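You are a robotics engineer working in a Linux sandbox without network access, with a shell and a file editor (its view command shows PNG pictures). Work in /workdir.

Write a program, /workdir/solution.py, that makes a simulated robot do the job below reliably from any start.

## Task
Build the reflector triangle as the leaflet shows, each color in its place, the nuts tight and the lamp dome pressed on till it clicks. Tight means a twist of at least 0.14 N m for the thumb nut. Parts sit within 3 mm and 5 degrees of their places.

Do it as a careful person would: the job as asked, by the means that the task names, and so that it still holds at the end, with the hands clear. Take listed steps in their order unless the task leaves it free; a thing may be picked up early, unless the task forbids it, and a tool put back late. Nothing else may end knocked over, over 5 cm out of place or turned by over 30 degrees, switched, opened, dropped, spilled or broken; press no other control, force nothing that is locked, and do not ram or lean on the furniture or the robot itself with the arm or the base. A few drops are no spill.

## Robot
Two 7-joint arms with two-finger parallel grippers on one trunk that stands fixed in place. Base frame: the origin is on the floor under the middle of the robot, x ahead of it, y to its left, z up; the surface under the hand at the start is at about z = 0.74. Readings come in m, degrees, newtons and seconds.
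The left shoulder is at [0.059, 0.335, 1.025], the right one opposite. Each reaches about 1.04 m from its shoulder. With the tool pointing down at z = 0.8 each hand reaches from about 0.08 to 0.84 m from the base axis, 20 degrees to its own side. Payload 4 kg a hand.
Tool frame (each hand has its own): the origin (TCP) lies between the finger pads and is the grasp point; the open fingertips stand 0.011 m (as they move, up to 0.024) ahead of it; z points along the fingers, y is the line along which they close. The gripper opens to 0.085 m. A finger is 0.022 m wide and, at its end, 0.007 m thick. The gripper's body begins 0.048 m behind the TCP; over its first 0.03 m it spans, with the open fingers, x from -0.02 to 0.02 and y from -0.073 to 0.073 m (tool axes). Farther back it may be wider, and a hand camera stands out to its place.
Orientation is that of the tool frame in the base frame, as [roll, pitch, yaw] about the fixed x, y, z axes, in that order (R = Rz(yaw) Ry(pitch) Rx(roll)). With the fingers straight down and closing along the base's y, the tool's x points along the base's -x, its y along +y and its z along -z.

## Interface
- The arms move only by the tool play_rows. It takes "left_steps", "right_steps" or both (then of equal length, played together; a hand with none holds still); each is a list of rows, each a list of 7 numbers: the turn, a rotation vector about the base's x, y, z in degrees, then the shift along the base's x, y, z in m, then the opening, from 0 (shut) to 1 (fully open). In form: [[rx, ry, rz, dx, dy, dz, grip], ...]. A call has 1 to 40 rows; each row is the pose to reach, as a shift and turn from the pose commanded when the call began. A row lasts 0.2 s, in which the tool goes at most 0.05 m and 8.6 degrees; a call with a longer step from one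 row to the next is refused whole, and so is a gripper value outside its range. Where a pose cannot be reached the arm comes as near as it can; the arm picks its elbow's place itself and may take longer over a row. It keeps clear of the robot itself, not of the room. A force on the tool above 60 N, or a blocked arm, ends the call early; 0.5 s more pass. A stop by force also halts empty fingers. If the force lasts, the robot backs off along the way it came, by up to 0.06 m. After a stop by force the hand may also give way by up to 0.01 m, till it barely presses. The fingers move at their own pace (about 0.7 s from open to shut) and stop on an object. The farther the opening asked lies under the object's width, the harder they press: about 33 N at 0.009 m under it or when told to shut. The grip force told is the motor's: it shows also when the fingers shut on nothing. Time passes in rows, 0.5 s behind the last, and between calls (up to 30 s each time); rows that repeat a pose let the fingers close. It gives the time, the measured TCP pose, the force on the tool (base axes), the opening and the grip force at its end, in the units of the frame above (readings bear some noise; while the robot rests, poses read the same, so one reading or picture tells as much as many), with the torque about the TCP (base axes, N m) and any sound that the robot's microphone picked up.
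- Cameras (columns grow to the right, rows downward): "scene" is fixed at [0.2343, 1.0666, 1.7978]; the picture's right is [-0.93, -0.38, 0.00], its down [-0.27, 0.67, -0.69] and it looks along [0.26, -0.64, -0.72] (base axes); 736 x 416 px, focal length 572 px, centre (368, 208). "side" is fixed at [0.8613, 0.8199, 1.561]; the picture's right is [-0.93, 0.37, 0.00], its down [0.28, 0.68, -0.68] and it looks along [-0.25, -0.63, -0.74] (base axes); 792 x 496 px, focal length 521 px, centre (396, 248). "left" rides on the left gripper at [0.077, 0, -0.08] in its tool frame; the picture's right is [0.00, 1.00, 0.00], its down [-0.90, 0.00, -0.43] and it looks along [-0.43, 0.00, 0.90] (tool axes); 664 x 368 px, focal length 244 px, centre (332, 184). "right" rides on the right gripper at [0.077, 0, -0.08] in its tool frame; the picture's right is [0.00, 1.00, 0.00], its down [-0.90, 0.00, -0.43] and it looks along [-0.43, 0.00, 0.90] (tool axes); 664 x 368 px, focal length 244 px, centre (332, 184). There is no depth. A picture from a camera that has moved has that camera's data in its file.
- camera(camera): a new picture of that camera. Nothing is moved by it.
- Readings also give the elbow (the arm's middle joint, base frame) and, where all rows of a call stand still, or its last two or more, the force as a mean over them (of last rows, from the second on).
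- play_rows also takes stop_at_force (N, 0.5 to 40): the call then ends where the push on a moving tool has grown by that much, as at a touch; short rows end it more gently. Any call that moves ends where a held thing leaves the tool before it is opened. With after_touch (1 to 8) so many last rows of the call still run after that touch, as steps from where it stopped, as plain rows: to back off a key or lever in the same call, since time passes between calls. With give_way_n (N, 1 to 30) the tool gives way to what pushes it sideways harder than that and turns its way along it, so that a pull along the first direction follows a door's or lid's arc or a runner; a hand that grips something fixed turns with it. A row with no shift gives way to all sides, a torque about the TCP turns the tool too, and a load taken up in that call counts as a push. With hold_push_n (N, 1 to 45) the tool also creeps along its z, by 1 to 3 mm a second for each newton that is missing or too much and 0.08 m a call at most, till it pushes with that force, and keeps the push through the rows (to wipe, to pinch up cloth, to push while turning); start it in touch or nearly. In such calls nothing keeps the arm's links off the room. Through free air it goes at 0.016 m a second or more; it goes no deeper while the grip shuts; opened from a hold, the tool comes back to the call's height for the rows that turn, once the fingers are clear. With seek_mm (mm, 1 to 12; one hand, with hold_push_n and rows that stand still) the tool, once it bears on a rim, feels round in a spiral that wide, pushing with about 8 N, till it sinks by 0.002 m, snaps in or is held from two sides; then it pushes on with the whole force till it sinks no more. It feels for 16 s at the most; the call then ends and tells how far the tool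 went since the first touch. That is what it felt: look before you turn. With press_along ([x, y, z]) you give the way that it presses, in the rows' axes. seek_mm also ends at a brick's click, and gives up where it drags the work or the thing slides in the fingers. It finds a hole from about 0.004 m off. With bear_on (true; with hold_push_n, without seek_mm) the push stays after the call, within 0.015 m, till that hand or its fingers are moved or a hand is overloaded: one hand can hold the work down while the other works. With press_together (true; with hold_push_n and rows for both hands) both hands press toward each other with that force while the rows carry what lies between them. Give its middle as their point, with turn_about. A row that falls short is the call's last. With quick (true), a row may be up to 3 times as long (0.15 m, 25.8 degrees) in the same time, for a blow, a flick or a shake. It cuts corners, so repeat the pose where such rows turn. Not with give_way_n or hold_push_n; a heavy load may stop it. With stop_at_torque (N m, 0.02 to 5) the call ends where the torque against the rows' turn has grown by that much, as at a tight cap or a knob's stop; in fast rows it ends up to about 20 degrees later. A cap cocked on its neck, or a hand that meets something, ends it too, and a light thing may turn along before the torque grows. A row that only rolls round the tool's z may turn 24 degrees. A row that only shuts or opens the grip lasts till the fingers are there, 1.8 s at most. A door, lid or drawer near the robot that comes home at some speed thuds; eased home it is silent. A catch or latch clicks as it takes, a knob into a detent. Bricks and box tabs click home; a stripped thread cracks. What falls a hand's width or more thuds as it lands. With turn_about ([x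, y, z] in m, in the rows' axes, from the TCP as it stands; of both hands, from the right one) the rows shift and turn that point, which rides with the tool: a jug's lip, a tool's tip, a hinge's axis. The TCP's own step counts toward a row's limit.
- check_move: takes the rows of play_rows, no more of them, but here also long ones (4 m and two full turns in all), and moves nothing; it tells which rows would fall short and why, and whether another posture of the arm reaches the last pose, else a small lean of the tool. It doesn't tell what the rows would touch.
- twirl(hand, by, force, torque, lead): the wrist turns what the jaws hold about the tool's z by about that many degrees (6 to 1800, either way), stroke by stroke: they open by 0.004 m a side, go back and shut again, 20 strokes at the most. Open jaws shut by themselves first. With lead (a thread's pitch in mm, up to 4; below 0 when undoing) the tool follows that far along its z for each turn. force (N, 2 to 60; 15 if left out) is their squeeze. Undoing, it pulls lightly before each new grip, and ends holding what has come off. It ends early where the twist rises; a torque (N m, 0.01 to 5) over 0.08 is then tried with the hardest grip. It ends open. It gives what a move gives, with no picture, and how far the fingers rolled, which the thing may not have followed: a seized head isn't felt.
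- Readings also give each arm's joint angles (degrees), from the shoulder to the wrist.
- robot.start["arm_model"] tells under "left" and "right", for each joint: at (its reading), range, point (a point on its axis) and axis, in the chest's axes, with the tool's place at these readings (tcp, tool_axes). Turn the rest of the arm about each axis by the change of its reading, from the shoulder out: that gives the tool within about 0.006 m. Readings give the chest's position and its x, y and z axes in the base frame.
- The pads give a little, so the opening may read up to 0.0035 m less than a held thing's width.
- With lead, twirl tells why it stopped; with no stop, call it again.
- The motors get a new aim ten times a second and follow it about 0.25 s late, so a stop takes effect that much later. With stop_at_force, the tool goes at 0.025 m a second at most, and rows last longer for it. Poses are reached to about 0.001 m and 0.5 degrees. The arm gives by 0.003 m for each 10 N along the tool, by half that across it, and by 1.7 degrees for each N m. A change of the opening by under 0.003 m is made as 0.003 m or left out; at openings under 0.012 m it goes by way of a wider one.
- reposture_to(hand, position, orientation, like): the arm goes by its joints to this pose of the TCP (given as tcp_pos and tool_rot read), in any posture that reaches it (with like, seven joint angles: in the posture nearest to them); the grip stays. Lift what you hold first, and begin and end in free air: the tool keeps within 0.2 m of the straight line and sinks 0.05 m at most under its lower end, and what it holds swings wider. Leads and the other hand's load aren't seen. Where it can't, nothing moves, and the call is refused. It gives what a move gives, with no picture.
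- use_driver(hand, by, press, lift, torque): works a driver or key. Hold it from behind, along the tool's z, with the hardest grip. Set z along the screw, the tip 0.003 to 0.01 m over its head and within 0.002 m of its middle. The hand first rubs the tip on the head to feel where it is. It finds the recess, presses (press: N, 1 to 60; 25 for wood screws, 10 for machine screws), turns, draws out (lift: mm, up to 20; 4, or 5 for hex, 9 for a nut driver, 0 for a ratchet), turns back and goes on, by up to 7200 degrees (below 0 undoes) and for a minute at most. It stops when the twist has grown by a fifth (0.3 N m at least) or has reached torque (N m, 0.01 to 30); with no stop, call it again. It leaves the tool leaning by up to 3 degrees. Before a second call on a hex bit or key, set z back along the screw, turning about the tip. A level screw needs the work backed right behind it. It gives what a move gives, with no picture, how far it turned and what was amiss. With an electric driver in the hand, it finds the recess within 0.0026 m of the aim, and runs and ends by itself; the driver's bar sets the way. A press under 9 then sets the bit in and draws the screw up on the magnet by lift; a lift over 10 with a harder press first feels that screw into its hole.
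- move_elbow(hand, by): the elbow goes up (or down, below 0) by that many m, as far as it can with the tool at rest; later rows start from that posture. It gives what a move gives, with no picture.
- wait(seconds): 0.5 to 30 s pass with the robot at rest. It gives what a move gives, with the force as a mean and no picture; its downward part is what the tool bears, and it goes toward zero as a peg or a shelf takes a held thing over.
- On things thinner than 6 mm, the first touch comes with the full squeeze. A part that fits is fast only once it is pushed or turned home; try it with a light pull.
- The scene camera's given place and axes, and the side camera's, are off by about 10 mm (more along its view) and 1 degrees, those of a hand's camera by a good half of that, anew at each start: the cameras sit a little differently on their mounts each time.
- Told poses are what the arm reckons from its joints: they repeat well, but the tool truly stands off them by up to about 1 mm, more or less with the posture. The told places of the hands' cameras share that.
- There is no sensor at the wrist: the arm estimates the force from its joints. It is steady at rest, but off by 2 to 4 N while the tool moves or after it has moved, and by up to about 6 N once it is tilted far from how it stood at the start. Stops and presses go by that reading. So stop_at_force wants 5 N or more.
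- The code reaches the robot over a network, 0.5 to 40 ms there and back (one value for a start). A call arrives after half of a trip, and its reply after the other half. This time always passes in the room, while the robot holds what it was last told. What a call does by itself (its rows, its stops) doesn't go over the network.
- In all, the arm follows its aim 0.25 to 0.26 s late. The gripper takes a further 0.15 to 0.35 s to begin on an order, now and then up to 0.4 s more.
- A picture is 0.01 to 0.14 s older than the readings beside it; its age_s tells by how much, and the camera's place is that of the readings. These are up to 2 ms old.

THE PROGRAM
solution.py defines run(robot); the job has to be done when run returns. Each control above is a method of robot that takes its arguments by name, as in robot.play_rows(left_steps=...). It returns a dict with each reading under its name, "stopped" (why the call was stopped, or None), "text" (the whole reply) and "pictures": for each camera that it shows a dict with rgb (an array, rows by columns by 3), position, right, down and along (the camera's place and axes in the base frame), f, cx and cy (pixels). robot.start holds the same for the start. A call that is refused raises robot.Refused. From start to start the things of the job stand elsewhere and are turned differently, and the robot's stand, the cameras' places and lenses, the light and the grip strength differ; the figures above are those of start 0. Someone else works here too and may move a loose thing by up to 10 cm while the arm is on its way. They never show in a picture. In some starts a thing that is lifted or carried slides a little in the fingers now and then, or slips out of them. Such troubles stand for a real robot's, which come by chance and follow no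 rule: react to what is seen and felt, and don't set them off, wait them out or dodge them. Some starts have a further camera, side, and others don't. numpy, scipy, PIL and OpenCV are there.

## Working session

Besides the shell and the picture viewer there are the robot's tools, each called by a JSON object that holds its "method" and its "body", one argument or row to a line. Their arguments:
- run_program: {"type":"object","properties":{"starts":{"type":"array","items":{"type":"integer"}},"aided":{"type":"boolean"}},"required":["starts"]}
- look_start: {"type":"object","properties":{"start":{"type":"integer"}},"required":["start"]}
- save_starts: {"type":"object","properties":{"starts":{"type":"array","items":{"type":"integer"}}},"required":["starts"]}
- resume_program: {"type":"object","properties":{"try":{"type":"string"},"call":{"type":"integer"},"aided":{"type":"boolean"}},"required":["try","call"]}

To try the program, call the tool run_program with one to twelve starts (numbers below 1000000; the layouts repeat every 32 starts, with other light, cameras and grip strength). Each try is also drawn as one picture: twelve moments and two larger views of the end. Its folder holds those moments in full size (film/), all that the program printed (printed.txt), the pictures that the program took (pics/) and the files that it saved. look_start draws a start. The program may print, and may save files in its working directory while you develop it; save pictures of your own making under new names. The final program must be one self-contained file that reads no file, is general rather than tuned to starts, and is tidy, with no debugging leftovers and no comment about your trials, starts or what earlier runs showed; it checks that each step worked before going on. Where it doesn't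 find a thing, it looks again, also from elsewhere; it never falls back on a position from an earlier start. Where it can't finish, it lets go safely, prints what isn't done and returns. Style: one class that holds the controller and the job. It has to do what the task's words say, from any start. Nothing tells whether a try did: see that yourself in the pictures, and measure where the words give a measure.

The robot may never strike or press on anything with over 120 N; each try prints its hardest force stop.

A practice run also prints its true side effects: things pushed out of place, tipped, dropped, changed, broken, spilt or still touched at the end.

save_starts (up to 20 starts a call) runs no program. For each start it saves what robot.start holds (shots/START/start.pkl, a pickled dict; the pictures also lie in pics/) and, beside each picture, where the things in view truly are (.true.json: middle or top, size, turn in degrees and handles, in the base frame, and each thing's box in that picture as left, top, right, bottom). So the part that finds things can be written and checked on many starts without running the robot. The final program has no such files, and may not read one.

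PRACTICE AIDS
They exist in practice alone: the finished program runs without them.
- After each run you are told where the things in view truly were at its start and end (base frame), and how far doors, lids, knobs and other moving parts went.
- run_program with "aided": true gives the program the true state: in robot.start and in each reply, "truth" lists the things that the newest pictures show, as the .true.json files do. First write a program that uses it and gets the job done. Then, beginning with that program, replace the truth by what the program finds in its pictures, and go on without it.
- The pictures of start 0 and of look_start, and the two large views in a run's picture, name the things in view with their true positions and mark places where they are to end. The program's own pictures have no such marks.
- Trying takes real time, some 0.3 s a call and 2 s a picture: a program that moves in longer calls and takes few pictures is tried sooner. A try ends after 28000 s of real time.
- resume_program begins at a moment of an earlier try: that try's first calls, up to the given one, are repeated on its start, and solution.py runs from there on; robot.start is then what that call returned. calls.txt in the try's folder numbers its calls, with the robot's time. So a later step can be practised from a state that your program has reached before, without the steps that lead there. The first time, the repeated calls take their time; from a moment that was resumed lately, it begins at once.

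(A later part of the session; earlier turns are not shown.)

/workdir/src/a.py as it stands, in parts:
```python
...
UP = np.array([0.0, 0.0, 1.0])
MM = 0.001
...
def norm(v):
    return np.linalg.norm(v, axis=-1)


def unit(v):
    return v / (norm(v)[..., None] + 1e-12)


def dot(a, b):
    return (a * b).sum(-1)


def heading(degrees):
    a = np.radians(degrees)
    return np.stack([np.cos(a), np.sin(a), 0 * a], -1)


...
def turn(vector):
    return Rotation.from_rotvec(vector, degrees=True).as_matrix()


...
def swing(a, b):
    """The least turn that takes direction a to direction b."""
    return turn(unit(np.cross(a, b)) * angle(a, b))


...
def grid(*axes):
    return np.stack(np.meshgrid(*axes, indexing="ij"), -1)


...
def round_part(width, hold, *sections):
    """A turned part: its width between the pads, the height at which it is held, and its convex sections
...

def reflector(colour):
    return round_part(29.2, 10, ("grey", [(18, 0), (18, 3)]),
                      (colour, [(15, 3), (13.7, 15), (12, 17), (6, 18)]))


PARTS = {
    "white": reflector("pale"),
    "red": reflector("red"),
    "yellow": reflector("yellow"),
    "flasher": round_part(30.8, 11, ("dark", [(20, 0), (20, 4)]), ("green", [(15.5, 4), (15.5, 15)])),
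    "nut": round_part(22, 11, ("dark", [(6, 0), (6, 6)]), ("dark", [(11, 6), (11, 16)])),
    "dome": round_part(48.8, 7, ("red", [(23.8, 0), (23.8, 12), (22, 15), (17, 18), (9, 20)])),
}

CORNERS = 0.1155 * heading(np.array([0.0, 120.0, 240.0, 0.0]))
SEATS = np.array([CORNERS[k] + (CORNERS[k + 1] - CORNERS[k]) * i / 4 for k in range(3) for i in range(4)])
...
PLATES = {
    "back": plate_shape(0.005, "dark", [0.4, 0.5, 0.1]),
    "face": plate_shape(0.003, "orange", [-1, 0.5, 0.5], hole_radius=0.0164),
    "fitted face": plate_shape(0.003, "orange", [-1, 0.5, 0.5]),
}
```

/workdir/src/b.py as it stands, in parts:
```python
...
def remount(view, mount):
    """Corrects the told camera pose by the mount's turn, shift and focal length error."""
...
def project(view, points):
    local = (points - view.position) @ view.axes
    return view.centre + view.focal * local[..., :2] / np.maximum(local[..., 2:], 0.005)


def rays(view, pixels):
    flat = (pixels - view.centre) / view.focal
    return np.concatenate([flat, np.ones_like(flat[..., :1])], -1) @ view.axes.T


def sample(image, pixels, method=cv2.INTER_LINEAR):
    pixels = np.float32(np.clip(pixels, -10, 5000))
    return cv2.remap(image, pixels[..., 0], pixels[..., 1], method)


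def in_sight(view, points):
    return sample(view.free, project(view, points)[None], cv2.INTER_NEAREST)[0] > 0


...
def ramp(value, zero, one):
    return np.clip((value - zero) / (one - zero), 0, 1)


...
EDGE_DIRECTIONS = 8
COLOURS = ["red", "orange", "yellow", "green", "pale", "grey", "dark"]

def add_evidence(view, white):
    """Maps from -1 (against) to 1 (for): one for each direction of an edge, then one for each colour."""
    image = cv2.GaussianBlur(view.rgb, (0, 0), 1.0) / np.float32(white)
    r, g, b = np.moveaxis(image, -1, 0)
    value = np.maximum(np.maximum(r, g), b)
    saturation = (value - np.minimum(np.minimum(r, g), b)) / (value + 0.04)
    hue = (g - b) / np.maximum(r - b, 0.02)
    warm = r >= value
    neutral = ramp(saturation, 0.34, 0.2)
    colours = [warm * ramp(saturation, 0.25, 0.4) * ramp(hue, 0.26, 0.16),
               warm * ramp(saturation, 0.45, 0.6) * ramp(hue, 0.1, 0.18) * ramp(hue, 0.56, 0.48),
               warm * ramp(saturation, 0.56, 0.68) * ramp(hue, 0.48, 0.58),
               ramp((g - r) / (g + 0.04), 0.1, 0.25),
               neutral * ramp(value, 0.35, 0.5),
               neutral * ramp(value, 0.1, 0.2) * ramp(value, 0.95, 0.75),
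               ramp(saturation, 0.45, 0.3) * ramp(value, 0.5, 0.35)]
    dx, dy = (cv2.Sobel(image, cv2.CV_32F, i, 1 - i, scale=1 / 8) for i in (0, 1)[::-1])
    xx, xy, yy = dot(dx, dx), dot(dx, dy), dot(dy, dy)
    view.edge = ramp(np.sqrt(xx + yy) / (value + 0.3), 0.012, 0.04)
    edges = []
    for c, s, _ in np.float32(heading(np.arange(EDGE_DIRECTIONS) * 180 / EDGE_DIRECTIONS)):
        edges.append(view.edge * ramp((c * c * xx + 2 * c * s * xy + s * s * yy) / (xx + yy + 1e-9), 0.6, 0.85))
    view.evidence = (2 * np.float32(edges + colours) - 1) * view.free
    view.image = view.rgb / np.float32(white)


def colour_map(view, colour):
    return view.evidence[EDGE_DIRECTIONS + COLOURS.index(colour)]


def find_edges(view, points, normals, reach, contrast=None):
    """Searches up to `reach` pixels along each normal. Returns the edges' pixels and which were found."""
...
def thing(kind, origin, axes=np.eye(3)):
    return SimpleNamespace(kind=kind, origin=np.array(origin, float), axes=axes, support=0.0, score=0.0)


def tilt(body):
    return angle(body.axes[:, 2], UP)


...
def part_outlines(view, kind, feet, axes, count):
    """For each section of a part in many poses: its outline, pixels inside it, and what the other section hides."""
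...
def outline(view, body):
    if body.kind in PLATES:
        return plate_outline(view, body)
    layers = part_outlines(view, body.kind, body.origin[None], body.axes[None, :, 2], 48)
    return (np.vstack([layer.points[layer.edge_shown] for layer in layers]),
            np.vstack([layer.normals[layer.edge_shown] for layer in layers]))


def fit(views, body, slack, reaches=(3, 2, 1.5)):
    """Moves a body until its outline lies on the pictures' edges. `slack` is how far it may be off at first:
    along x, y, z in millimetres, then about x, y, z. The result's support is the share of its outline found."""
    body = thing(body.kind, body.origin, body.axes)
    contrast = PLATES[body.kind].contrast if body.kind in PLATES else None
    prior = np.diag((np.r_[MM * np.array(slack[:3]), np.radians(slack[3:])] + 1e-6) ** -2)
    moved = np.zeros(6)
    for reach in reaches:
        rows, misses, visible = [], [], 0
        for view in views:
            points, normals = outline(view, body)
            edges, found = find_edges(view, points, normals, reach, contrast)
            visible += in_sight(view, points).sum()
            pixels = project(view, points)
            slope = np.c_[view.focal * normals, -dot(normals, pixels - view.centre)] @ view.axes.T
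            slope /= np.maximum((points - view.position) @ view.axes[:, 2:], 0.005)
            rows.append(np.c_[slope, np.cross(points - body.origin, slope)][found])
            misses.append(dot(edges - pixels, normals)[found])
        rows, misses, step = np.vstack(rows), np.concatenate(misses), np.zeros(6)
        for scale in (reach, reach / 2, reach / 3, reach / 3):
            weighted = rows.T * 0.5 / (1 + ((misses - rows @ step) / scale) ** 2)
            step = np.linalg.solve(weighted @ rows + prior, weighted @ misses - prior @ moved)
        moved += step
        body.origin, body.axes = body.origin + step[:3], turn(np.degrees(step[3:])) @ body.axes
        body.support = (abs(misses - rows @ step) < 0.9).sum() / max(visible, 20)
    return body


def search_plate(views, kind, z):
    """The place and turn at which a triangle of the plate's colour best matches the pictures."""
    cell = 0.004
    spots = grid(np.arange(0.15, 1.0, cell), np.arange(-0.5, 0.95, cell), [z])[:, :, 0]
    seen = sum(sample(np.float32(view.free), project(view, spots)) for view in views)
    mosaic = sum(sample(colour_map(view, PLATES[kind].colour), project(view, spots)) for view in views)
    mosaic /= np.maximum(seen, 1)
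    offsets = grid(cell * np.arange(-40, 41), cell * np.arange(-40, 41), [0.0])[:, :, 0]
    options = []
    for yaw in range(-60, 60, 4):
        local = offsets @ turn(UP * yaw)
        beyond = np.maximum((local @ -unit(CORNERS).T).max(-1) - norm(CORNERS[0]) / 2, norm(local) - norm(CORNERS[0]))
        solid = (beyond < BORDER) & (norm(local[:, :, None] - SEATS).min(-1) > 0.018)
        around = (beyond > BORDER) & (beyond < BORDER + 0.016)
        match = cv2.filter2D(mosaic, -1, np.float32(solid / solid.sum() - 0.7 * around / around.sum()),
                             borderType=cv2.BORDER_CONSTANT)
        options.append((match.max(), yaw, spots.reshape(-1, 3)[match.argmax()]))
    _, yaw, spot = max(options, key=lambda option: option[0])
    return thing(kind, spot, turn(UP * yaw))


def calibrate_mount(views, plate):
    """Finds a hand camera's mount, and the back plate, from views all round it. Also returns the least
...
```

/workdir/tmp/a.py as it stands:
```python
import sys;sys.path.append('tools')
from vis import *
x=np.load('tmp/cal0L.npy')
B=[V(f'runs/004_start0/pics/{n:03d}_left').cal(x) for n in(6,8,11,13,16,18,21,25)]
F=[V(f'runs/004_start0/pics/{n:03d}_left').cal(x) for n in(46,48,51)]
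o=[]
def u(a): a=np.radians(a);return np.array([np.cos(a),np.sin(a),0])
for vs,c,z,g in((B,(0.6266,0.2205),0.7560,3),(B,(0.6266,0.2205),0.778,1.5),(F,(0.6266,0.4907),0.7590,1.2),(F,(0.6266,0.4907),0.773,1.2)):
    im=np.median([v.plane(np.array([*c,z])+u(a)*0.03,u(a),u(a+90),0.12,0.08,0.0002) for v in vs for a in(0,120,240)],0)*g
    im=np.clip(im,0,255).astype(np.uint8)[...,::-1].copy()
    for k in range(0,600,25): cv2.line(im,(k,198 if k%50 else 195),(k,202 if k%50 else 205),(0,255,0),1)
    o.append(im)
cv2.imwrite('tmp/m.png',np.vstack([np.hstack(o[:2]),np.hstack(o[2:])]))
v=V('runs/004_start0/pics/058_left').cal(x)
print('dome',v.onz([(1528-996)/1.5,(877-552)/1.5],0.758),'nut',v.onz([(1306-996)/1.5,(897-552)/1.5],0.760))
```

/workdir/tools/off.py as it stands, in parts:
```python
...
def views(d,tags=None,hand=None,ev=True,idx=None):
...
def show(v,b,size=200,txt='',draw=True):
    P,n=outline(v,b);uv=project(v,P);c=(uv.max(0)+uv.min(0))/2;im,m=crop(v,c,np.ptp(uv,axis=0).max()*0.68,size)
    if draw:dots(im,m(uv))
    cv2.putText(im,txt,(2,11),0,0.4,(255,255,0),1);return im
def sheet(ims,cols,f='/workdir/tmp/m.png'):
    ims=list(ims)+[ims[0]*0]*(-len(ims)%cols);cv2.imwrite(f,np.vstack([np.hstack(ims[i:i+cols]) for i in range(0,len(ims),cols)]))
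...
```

```bash
cd /workdir; cat > tmp/t7.py <<'E'
exec(open('tools/off.py').read())
run=sys.argv[1]
for d in sorted(glob.glob(f'runs/{run}_*')):
  for h in ('left','right'):
    vs,D=views(d,['cal'],h,ev=False);vs=vs[-7:];p=thing('back',*D['plate'])
    m,p,ag=calibrate_mount(vs,p);E=[]
    for v in vs:
        remount(v,m);P,n=outline(v,p);e,ok=find_edges(v,P,n,3,PLATES['back'].contrast);E.append(np.median(abs(dot(e-project(v,P),n)[ok])))
    print(d[-2:],h,m*[1,1,1,1e3,1e3,1e3,100],p.origin,np.round(E,2),round(ag,2))
E
python3 tmp/t7.py 016; grep -h -o '"age_s": [0-9.]*' runs/016_start38/pics/*left.json | head -12 | tr '\n' ' '; cat runs/016_start38/pics/0[0-9]*_left.json | head -c 600
```

```text
t0 left [-0.503   0.0847 -0.0424 -0.2892 -0.4633 -2.7706 -0.7259] [0.6268 0.2204 0.7529] [0.25 0.5  0.25 0.25 0.5  0.25 0.5 ] 0.97
t0 right [ 0.4678  0.2493  0.6447 -0.7769  3.5671 -9.9124  0.0258] [0.6276 0.2202 0.7536] [0.25 0.25 0.5  0.25 0.25 0.25 0.25] 0.95
33 left [ 0.6239  0.4799  0.1181  0.7072 -0.7931  2.3929  0.1324] [0.5766 0.0713 0.7534] [0.25 0.25 0.25 0.25 0.25 0.25 0.75] 0.97
33 right [ 0.3085  0.6086 -1.132  -4.8268 -5.5846 -5.7455  0.7946] [0.5766 0.0712 0.7542] [0.5  0.5  0.75 0.5  0.75 0.75 0.75] 0.95
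35 left [ -0.2805  -0.3939  -0.6351   4.065    0.4786 -10.0867   0.3042] [0.5767 0.2695 0.7542] [0.25 0.25 0.25 0.25 0.   0.25 0.25] 0.94
35 right [-0.2058 -1.033  -0.0132  1.0412 -1.7062 -2.1016  0.6859] [0.5768 0.2699 0.7533] [0.25 0.25 0.25 0.   0.25 0.25 0.25] 0.99
38 left [-0.2217  0.2142  0.0078  2.6743 -3.2805 11.325  -1.4391] [0.5776 0.2195 0.7537] [0.75 0.5  0.25 0.25 0.25 0.5  0.25] 0.77
38 right [-0.566   0.6592 -0.2492 -3.278  -6.7156 -5.6469  0.8764] [0.5763 0.2204 0.754 ] [0.25 0.25 0.25 0.5  0.5  0.75 0.25] 0.88
49 left [ 0.3973  0.1376 -0.2804 -1.336   7.0819 -4.1648  0.5514] [0.5759 0.0697 0.7536] [0.25 0.25 0.25 0.5  0.5  0.5  0.5 ] 0.95
49 right [ 0.136   0.1002  0.1821  2.1173 -3.6218  5.9883 -0.0529] [0.5766 0.0706 0.7526] [0.25 0.25 0.5  0.25 0.25 0.25 0.5 ] 0.96
55 left [-0.1679  0.1136 -0.091  -2.7112  2.8841 -6.6831 -0.1088] [0.577  0.1704 0.7547] [0.25 0.5  0.5  0.25 0.5  0.25 0.5 ] 0.98
55 right [ 0.0395  0.1447 -0.5103 -0.0833  4.6478  6.99    0.9828] [0.5758 0.1702 0.7526] [0.25 0.5  0.25 0.25 0.25 0.5  0.25] 1.0
"age_s": 0.104 "age_s": 0.117 "age_s": 0.124 "age_s": 0.122 "age_s": 0.11 "age_s": 0.122 "age_s": 0.11 "age_s": 0.106 "age_s": 0.112 "age_s": 0.133 "age_s": 0.106 "age_s": 0.129 {"position": [0.425, 0.2077, 1.0949], "right": [-0.0012, 1.0, 0.0007], "down": [0.9022, 0.0008, 0.4312], "along": [0.4312, 0.0011, -0.9022], "f": 244.4, "cx": 332.0, "cy": 184.0, "age_s": 0.104}{"position": [0.517, 0.1798, 1.0833], "right": [-0.2675, 0.9636, 0.006], "down": [0.8712, 0.2392, 0.4288], "along": [0.4117, 0.1199, -0.9034], "f": 244.4, "cx": 332.0, "cy": 184.0, "age_s": 0.117}{"position": [0.4651, 0.1572, 0.9357], "right": [-0.4519, 0.892, -0.0011], "down": [0.5648, 0.2871, 0.7737], "along": [0.6904, 0.3491, -0.6336], "f": 244.4, "cx": 332.0, "cy":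 184.0, "age_s": 0.124}{"position":
```

```bash
cd /workdir
python3 - <<'E'
import re
s=open('/workdir/src/a.py').read()
a=s.index('def reflector');b=s.index('CORNERS =')
s=s[:a]+'''def reflector(colour):
    return round_part(29.2, 10.5, ("grey", [(18, 0), (18, 4)]), (colour, [(15.1, 4), (14.2, 14.8), (8.5, 17), (0, 18)]))


PARTS = {
    "white": reflector("pale"),
    "red": reflector("red"),
    "yellow": reflector("yellow"),
    "flasher": round_part(30.8, 11, ("green", [(20, 0), (20, 4)]), ("green", [(15.6, 4), (15.6, 14.7), (0, 18)])),
    "nut": round_part(22, 10, ("dark", [(6, 0), (6, 6.5)]), ("dark", [(11, 6.5), (11, 15.5)])),
    "dome": round_part(48.8, 7, ("red", [(23.3, 0), (23.5, 12.7), (22.7, 15.2), (20.4, 17.6), (16.6, 19.6),
                                         (11.8, 21.1), (0, 22.4)])),
}

'''+s[b:]
s=s.replace("return Rotation.from_rotvec(vector, degrees=True).as_matrix()","return cv2.Rodrigues(np.radians(np.array(vector, float)))[0]")
open('/workdir/src/a.py','w').write(s)
s=open('/workdir/src/b.py').read()
s=s.replace('"grey", "dark"]','"grey", "dark", "wood"]')
s=s.replace('''               neutral * ramp(value, 0.1, 0.2) * ramp(value, 0.95, 0.75),
               ramp(saturation, 0.45, 0.3) * ramp(value, 0.5, 0.35)]''','''               neutral * ramp(value, 0.15, 0.45) * ramp(value, 1.15, 0.85),
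               ramp(saturation, 0.45, 0.3) * ramp(value, 0.6, 0.4),
               warm * ramp(saturation, 0.18, 0.3) * ramp(saturation, 0.7, 0.6) * ramp(hue, 0.35, 0.45)]''')
a=s.index('    dx, dy =');b=s.index('    view.evidence =')
s=s[:a]+'''    dx, dy = cv2.Sobel(image, -1, 1, 0, scale=1 / 8), cv2.Sobel(image, -1, 0, 1, scale=1 / 8)
    xx, xy, yy = dot(dx, dx), dot(dx, dy), dot(dy, dy)
    strong = ramp(np.sqrt(xx + yy) / (value + 0.3), 0.01, 0.035)
    edges = []
    for c, s, _ in np.float32(heading(np.arange(EDGE_DIRECTIONS) * 180 / EDGE_DIRECTIONS)):
        power = c * c * xx + 2 * c * s * xy + s * s * yy
        end = np.int32(np.round([2 * c, 2 * s]))
        crest = cv2.dilate(power, cv2.line(np.zeros((5, 5), np.uint8), 2 - end, 2 + end, 1))
        edges.append(strong * ramp(power / (xx + yy + 1e-9), 0.6, 0.85) * ramp(power / (crest + 1e-9), 0.3, 0.8))
'''+s[b:]
a=s.index('def fit(');b=s.index('    offsets = grid(cell')
s=s[:a]+'''def fit(views, body, slack, reaches=(3, 2, 1.5)):
    """Moves a body until its outline lies on the pictures' edges. `slack` is how far it may be off at first:
    along x, y, z in millimetres, then about x, y, z. The last view is trusted; the others may be shifted
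    a little. The result's support is the share of its outline that was found."""
    body = thing(body.kind, body.origin, body.axes)
    contrast = PLATES[body.kind].contrast if body.kind in PLATES else None
    prior = np.diag((np.r_[MM * np.array(slack[:3]), np.radians(slack[3:]), [0.5 * MM] * 3] + 1e-6) ** -2)
    moved = np.zeros(9)
    for reach in reaches:
        rows, misses, visible = [], [], 0
        for view in views:
            earlier = view is not views[-1]
            points, normals = outline(view, thing(body.kind, body.origin + earlier * moved[6:], body.axes))
            edges, found = find_edges(view, points, normals, reach, contrast)
            visible += in_sight(view, points).sum()
            pixels = project(view, points)
            slope = np.c_[view.focal * normals, -dot(normals, pixels - view.centre)] @ view.axes.T
            slope /= np.maximum((points - view.position) @ view.axes[:, 2:], 0.005)
            rows.append(np.c_[slope, np.cross(points - body.origin, slope), earlier * slope][found])
            misses.append(dot(edges - pixels, normals)[found])
        rows, misses, step = np.vstack(rows), np.concatenate(misses), np.zeros(9)
        for scale in (reach, reach / 2, reach / 3, reach / 3):
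            weighted = rows.T * 0.5 / (1 + ((misses - rows @ step) / scale) ** 2)
            step = np.linalg.solve(weighted @ rows + prior, weighted @ misses - prior @ moved)
        moved += step
        body.origin, body.axes = body.origin + step[:3], turn(np.degrees(step[3:6])) @ body.axes
        body.support = (abs(misses - rows @ step) < 0.9).sum() / max(visible, 20)
    return body


def top_view(views, colour, z, cell):
    """The spots of a level grid at height z, and the evidence for the colour at each."""
    spots = grid(np.arange(0.15, 1.0, cell), np.arange(-0.6, 0.95, cell), [z])[:, :, 0]
    seen = sum(sample(np.float32(view.free), project(view, spots)) for view in views)
    total = sum(sample(colour_map(view, colour), project(view, spots)) for view in views)
    return spots, total / np.maximum(seen, 1)


def search_plate(views, kind, z):
    """The place and turn at which a triangle of the plate's colour best matches the pictures."""
    cell = 0.004
    spots, mosaic = top_view(views, PLATES[kind].colour, z, cell)
'''+s[b:]
open('/workdir/src/b.py','w').write(s)
E
cat > src/c.py <<'E'


# ---------------------------------------------------------------- finding round parts

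def spread_axes():
    """Directions all round, the first one up and the last one down."""
    rings = [(0, 1), (12, 6), (24, 12), (40, 12), (60, 16), (80, 20), (95, 20), (115, 18), (135, 12), (158, 8), (180, 1)]
    return np.array([turn(slant * heading(360.0 * i / count)) @ UP for slant, count in rings for i in range(count)])


ALL_AXES = spread_axes()


def middle(part):
    return part.origin + part.axes[:, 2] * PARTS[part.kind].height / 2


def posed(kind, centre, axis):
    return thing(kind, centre - axis * PARTS[kind].height / 2, swing(UP, unit(axis + [1e-6, 0, 0])))


def scan(view, kind, centres, axes, span, stride=2):
    """Slides a part, in each of many poses, up to `span` pixels over the picture. Returns for each pose
    its best score, from -1 to 1, and the pixel at which its centre then lies."""
    centres, axes = np.broadcast_arrays(np.atleast_2d(centres), np.atleast_2d(axes))
    layers = part_outlines(view, kind, centres - axes * PARTS[kind].height / 2, axes, 24)
    edge_count = sum(layer.edge_shown.sum(1, keepdims=True) for layer in layers)
    inner_count = sum(layer.inner_shown.sum(1, keepdims=True) for layer in layers)
    probes = []
    for layer in layers:
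        direction = np.round(np.arctan2(layer.normals[..., 1], layer.normals[..., 0]) * EDGE_DIRECTIONS / np.pi)
        colour = np.full(direction.shape, EDGE_DIRECTIONS + COLOURS.index(layer.colour))
        probes += [(layer.pixels, direction % EDGE_DIRECTIONS, 0.5 * layer.edge_shown / edge_count),
                   (layer.inner, colour, 0.35 * layer.inner_shown / inner_count),
                   (layer.pixels + 2.5 * layer.normals, colour, -0.15 * layer.edge_shown / edge_count)]
    pixels, maps, weights = (np.concatenate(column, 1) for column in zip(*probes))
    pixels, (_, height, width) = np.int32(np.round(pixels)), view.evidence.shape
    steps = np.arange(-span, span + 1, stride, dtype=np.int32)[:, None]
    columns = np.clip(pixels[:, None, :, 0] + steps, 0, width - 1)
    rows = (np.clip(pixels[:, None, :, 1] + steps, 0, height - 1) + np.int32(maps)[:, None] * height) * width
    values = view.evidence.take(columns[:, :, None] + rows[:, None]).reshape(len(axes), len(steps) ** 2, -1)
    scores = (values @ np.float32(weights)[..., None])[..., 0]
    return scores.max(1), project(view, centres) + grid(steps[:, 0], steps[:, 0]).reshape(-1, 2)[scores.argmax(1)]


def score(views, part):
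    return np.mean([scan(view, part.kind, middle(part), part.axes[:, 2], 2, 1)[0] for view in views])


def on_level(view, pixels, z):
    ray = rays(view, pixels)
    return view.position + ray * (z - view.position[2]) / np.minimum(ray[..., 2:], -0.05)


def detect(view, ground, allowed):
    """All round parts in a picture, roughly. `ground` gives the height under a point and `allowed` whether
    parts are looked for there."""
    height, width = view.free.shape
    spots = on_level(view, grid(np.arange(12, width, 24), np.arange(12, height, 24)).reshape(-1, 2), 0.758)
    spots = spots[in_sight(view, spots) & allowed(spots) & (norm(spots - view.position) < 0.5)]
    candidates = []
    for kind in PARTS if len(spots) else ():
        for axis in (UP, -UP) if kind in ("white", "flasher") else (UP,):
            scores, pixels = scan(view, kind, spots, axis, 12)
            for best in np.argsort(-scores)[:min(16, (scores > 0).sum())]:
                centre = on_level(view, pixels[best], 0.758)
                z = ground(centre) + PARTS[kind].height / 2
                turned, places = scan(view, kind, on_level(view, pixels[best], z), ALL_AXES, 8)
                turned -= 0.04 * (1 - ALL_AXES[:, 2]) ** 0.3
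                part = posed(kind, on_level(view, places[turned.argmax()], z), ALL_AXES[turned.argmax()])
                part.score = score([view], part)
                candidates.append(part)
    parts = []
    for part in sorted(candidates, key=lambda part: -part.score):
        if part.score > 0.1 and allowed(middle(part)) and not any(overlap(part, other) for other in parts):
            parts.append(part)
    return parts


def overlap(a, b):
    return norm((middle(a) - middle(b))[:2]) < 0.7 * (PARTS[a.kind].radius + PARTS[b.kind].radius)


def lowest(kind, axis):
    """The height of a part's lowest point over its foot."""
    radii, heights = PARTS[kind].profile.T
    return (heights * axis[2] - radii * norm(axis[:2])).min()


def measure(views, part, ground):
    """The exact pose of a part from two or more pictures, however it lies."""
    scans = [scan(view, part.kind, middle(part), ALL_AXES, 22) for view in views]
    options = []
    for index in [0, -1, *np.argsort(-sum(scores for scores, _ in scans))[:10]]:
        sights = [unit(rays(view, pixels[index])) for view, (_, pixels) in zip(views, scans)]
        across = [np.eye(3) - np.outer(sight, sight) for sight in sights]
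        centre = np.linalg.solve(sum(across) + 0.003 * np.eye(3),
                                 sum(a @ view.position for a, view in zip(across, views)) + 0.003 * middle(part))
        guess = posed(part.kind, centre, ALL_AXES[index])
        level = len(options) < 2
        found = fit(views, guess, (3, 3, 3, 0, 0, 0) if level else (3, 3, 3, 10, 10, 10))
        gap = found.origin[2] + lowest(part.kind, found.axes[:, 2]) - ground(middle(found))
        found.score = score(views, found)
        resting = level and abs(gap) < 0.003
        if resting:
            sight = middle(found) - views[-1].position
            found.origin = found.origin - 0.7 * gap * sight / sight[2]
        bonus = 0.05 * resting + 0.03 * (level and index == 0) - 20 * max(-gap - 0.003, 0) * level
        options.append((found.score + 0.3 * found.support + bonus, found))
    return max(options, key=lambda option: option[0])[1]
E
cat > tmp/t8.py <<'E'
exec(open('tools/off.py').read())
KIND={'white':'white','red r':'red','yello':'yellow','flash':'flasher','thumb':'nut'}
def world(D):
    c=D['plate'][0]
    return (lambda p:0.749 if -0.135<p[0]-c[0]<.19 and abs(p[1]-c[1])<.405 else 0.74),(lambda p:(p[...,0]>.28)&(p[...,0]<.9)&(p[...,1]>-.5)&(p[...,1]<.75)&((p[...,0]<c[0]+.195)|(abs(p[...,1]-c[1])>.235)))
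if __name__=='__main__':
  good={};bad=[];t0=time.time();n=0
  for d in ('0','33','35','38','49','55'):
    vs,D=views('runs/016_start'+d,['survey']);g,al=world(D);T=[t for t in D['truth'] if t['name'][:5] in KIND];best=np.zeros(len(T))
    for v in vs:
        n+=1
        for p in detect(v,g,al):
            e=[norm((middle(p)-t['centre'])[:2]) for t in T];i=np.argmin(e)
            if e[i]<0.012 and KIND[T[i]['name'][:5]]==p.kind: good.setdefault(p.kind,[]).append(p.score);best[i]=max(best[i],p.score)
            else: bad.append((p.score,p.kind,show(v,p,100,f'{p.kind[:4]} {p.score:.2f} {tilt(p):.0f}',False)))
    print(d,best.round(2))
  for k,s in good.items():print(k,np.percentile(s,[0,10,25,50,90]).round(2))
  print((time.time()-t0)/n,len(bad));bad.sort(key=lambda b:-b[0]);sheet([b[2] for b in bad if b[0]<0.55 or b[1] not in('nut','dome')][:90],15)
E
python3 tmp/t8.py
```

```text
0 [0.7  0.74 0.76 0.72 0.61 0.76 0.7  0.72 0.65 0.8  0.77 0.78 0.77 0.93]
33 [0.7  0.8  0.63 0.63 0.36 0.67 0.73 0.8  0.58 0.82 0.65 0.88 0.79 0.94]
35 [0.7  0.67 0.68 0.73 0.52 0.61 0.8  0.84 0.67 0.79 0.67 0.77 0.82 0.96]
38 [0.65 0.81 0.67 0.7  0.58 0.76 0.7  0.79 0.62 0.82 0.7  0.71 0.76 0.97]
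49 [0.65 0.83 0.72 0.63 0.6  0.77 0.75 0.81 0.62 0.83 0.65 0.68 0.76 0.93]
55 [0.23 0.74 0.81 0.77 0.61 0.74 0.65 0.72 0.66 0.67 0.62 0.9  0.78 0.89]
nut [0.16 0.46 0.73 0.84 0.96]
red [0.24 0.5  0.57 0.66 0.8 ]
yellow [0.27 0.44 0.52 0.61 0.75]
white [0.2  0.3  0.39 0.56 0.66]
flasher [0.33 0.43 0.55 0.69 0.79]
0.7291112939516703 505
```

View /workdir/tmp/m.png

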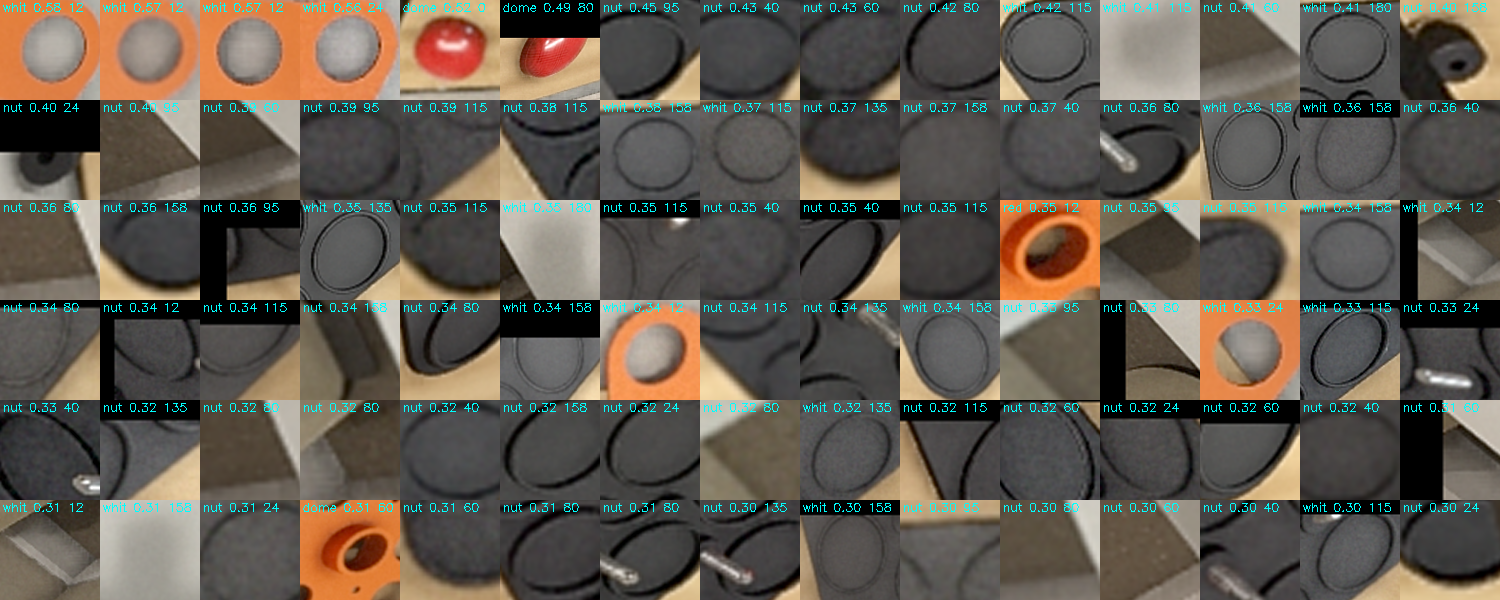

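```bash
cd /workdir; wc -l src/*.py; cat src/a.py
```

```text
  147 src/a.py
  261 src/b.py
  110 src/c.py
   33 src/collect.py
  150 src/d.py
  701 total
"""Builds the reflector triangle.

The order is the leaflet's: white, red and yellow reflectors, flasher, face plate, thumb nuts, lamp dome.
Everything is located with the hand cameras, which are first calibrated on the back plate.
Lengths are in metres and angles in degrees; the pose of a round part is its foot and its axis.
"""
from types import SimpleNamespace

import cv2
import numpy as np
from scipy import ndimage
from scipy.optimize import least_squares
from scipy.spatial.transform import Rotation

UP = np.array([0.0, 0.0, 1.0])
MM = 0.001


# ---------------------------------------------------------------- geometry

def norm(v):
    return np.linalg.norm(v, axis=-1)


def unit(v):
    return v / (norm(v)[..., None] + 1e-12)


def dot(a, b):
    return (a * b).sum(-1)


def heading(degrees):
    a = np.radians(degrees)
    return np.stack([np.cos(a), np.sin(a), 0 * a], -1)


def bearing(v):
    return np.degrees(np.arctan2(v[1], v[0]))


def angle(a, b):
    return np.degrees(np.arccos(np.clip(dot(a, b), -1, 1)))


def turn(vector):
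    return cv2.Rodrigues(np.radians(np.array(vector, float)))[0]


def turn_vector(matrix):
    return Rotation.from_matrix(matrix).as_rotvec(degrees=True)


def swing(a, b):
    """The least turn that takes direction a to direction b."""
    return turn(unit(np.cross(a, b)) * angle(a, b))


def tool_axes(yaw, lean=0.0):
    """Fingers down. At yaw 0 the camera is on the robot's side; a positive lean lowers the camera."""
    return turn(UP * yaw) @ turn([0, -lean, 0]) @ np.diag([-1.0, 1.0, -1.0])


def at_height(point, z):
    return np.array([point[0], point[1], z])


def grid(*axes):
    return np.stack(np.meshgrid(*axes, indexing="ij"), -1)


# ---------------------------------------------------------------- the gripper

FULL_OPENING = 0.085
WRIST = 0.31
CAMERA = np.array([0.077, 0.0, -0.08])


def fingertip(opening):
    """How far the fingertips stand ahead of the TCP."""
    return np.sqrt(0.057 ** 2 - (opening / 2 - 0.006) ** 2) - 0.033


def gripper_boxes(opening):
    """The fingers, knuckles and palm as boxes (two opposite corners each) in the tool frame."""
    finger = MM * np.array([[[-11, 0, -38], [11, 7, 0]],
                            [[-7.5, 7, -40], [7.5, 14.5, -6]],
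                            [[-19, -1, -60], [19, 20, -42]],
                            [[-19, -6, -80], [19, 34, -50]]]) + [0, opening / 2, fingertip(opening)]
    palm = MM * np.array([[[-40, -45, -110], [40, 45, -60]]])
    return np.concatenate([finger, finger * [1, -1, 1], palm])


# ---------------------------------------------------------------- the kit

def round_part(width, hold, *sections):
    """A turned part: its width between the pads, the height at which it is held, and its convex sections
    from the foot up, each a colour and a profile of (radius, height). All in millimetres."""
    sections = [(colour, MM * np.array(profile)) for colour, profile in sections]
    profile = np.vstack([profile for _, profile in sections])
    return SimpleNamespace(width=width * MM, hold=hold * MM, sections=sections, profile=profile,
                           radius=profile[:, 0].max(), height=profile[:, 1].max())


def reflector(colour):
    return round_part(29.2, 10.5, ("grey", [(18, 0), (18, 4)]), (colour, [(15.1, 4), (14.2, 14.8), (8.5, 17), (0, 18)]))


PARTS = {
    "white": reflector("pale"),
    "red": reflector("red"),
    "yellow": reflector("yellow"),
    "flasher": round_part(30.8, 11, ("green", [(20, 0), (20, 4)]), ("green", [(15.6, 4), (15.6, 14.7), (0, 18)])),
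    "nut": round_part(22, 10, ("dark", [(6, 0), (6, 6.5)]), ("dark", [(11, 6.5), (11, 15.5)])),
    "dome": round_part(48.8, 7, ("red", [(23.3, 0), (23.5, 12.7), (22.7, 15.2), (20.4, 17.6), (16.6, 19.6),
                                         (11.8, 21.1), (0, 22.4)])),
}

CORNERS = 0.1155 * heading(np.array([0.0, 120.0, 240.0, 0.0]))
SEATS = np.array([CORNERS[k] + (CORNERS[k + 1] - CORNERS[k]) * i / 4 for k in range(3) for i in range(4)])
SEAT_COLOURS = ["white", "red", "yellow", "red"] * 3
STUDS = 0.048 * heading(np.array([0.0, 120.0, 240.0]))
BORDER = 0.025


def plate_shape(thickness, colour, contrast, hole_radius=0.0):
    """A triangular plate: points of its top face's edges with their outward normals. The contrast weighs
    red, green and blue so that the plate is darker than what lies around it."""
    points, normals = [], []
    for k in range(3):
        bend = heading(120 * k + np.linspace(-55, 55, 16))
        side = np.tile(heading(120.0 * k + 60), (44, 1))
        points += [CORNERS[k] + BORDER * bend, np.linspace(CORNERS[k], CORNERS[k + 1], 44) + BORDER * side]
        normals += [bend, side]
    if hole_radius:
        ring = heading(np.arange(0.0, 360, 20))
        points += [seat + hole_radius * ring for seat in SEATS]
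        normals += [-ring] * len(SEATS)
    return SimpleNamespace(points=np.vstack(points), normals=np.vstack(normals), thickness=thickness,
                           colour=colour, contrast=np.float32(contrast))


PLATES = {
    "back": plate_shape(0.005, "dark", [0.4, 0.5, 0.1]),
    "face": plate_shape(0.003, "orange", [-1, 0.5, 0.5], hole_radius=0.0164),
    "fitted face": plate_shape(0.003, "orange", [-1, 0.5, 0.5]),
}
```

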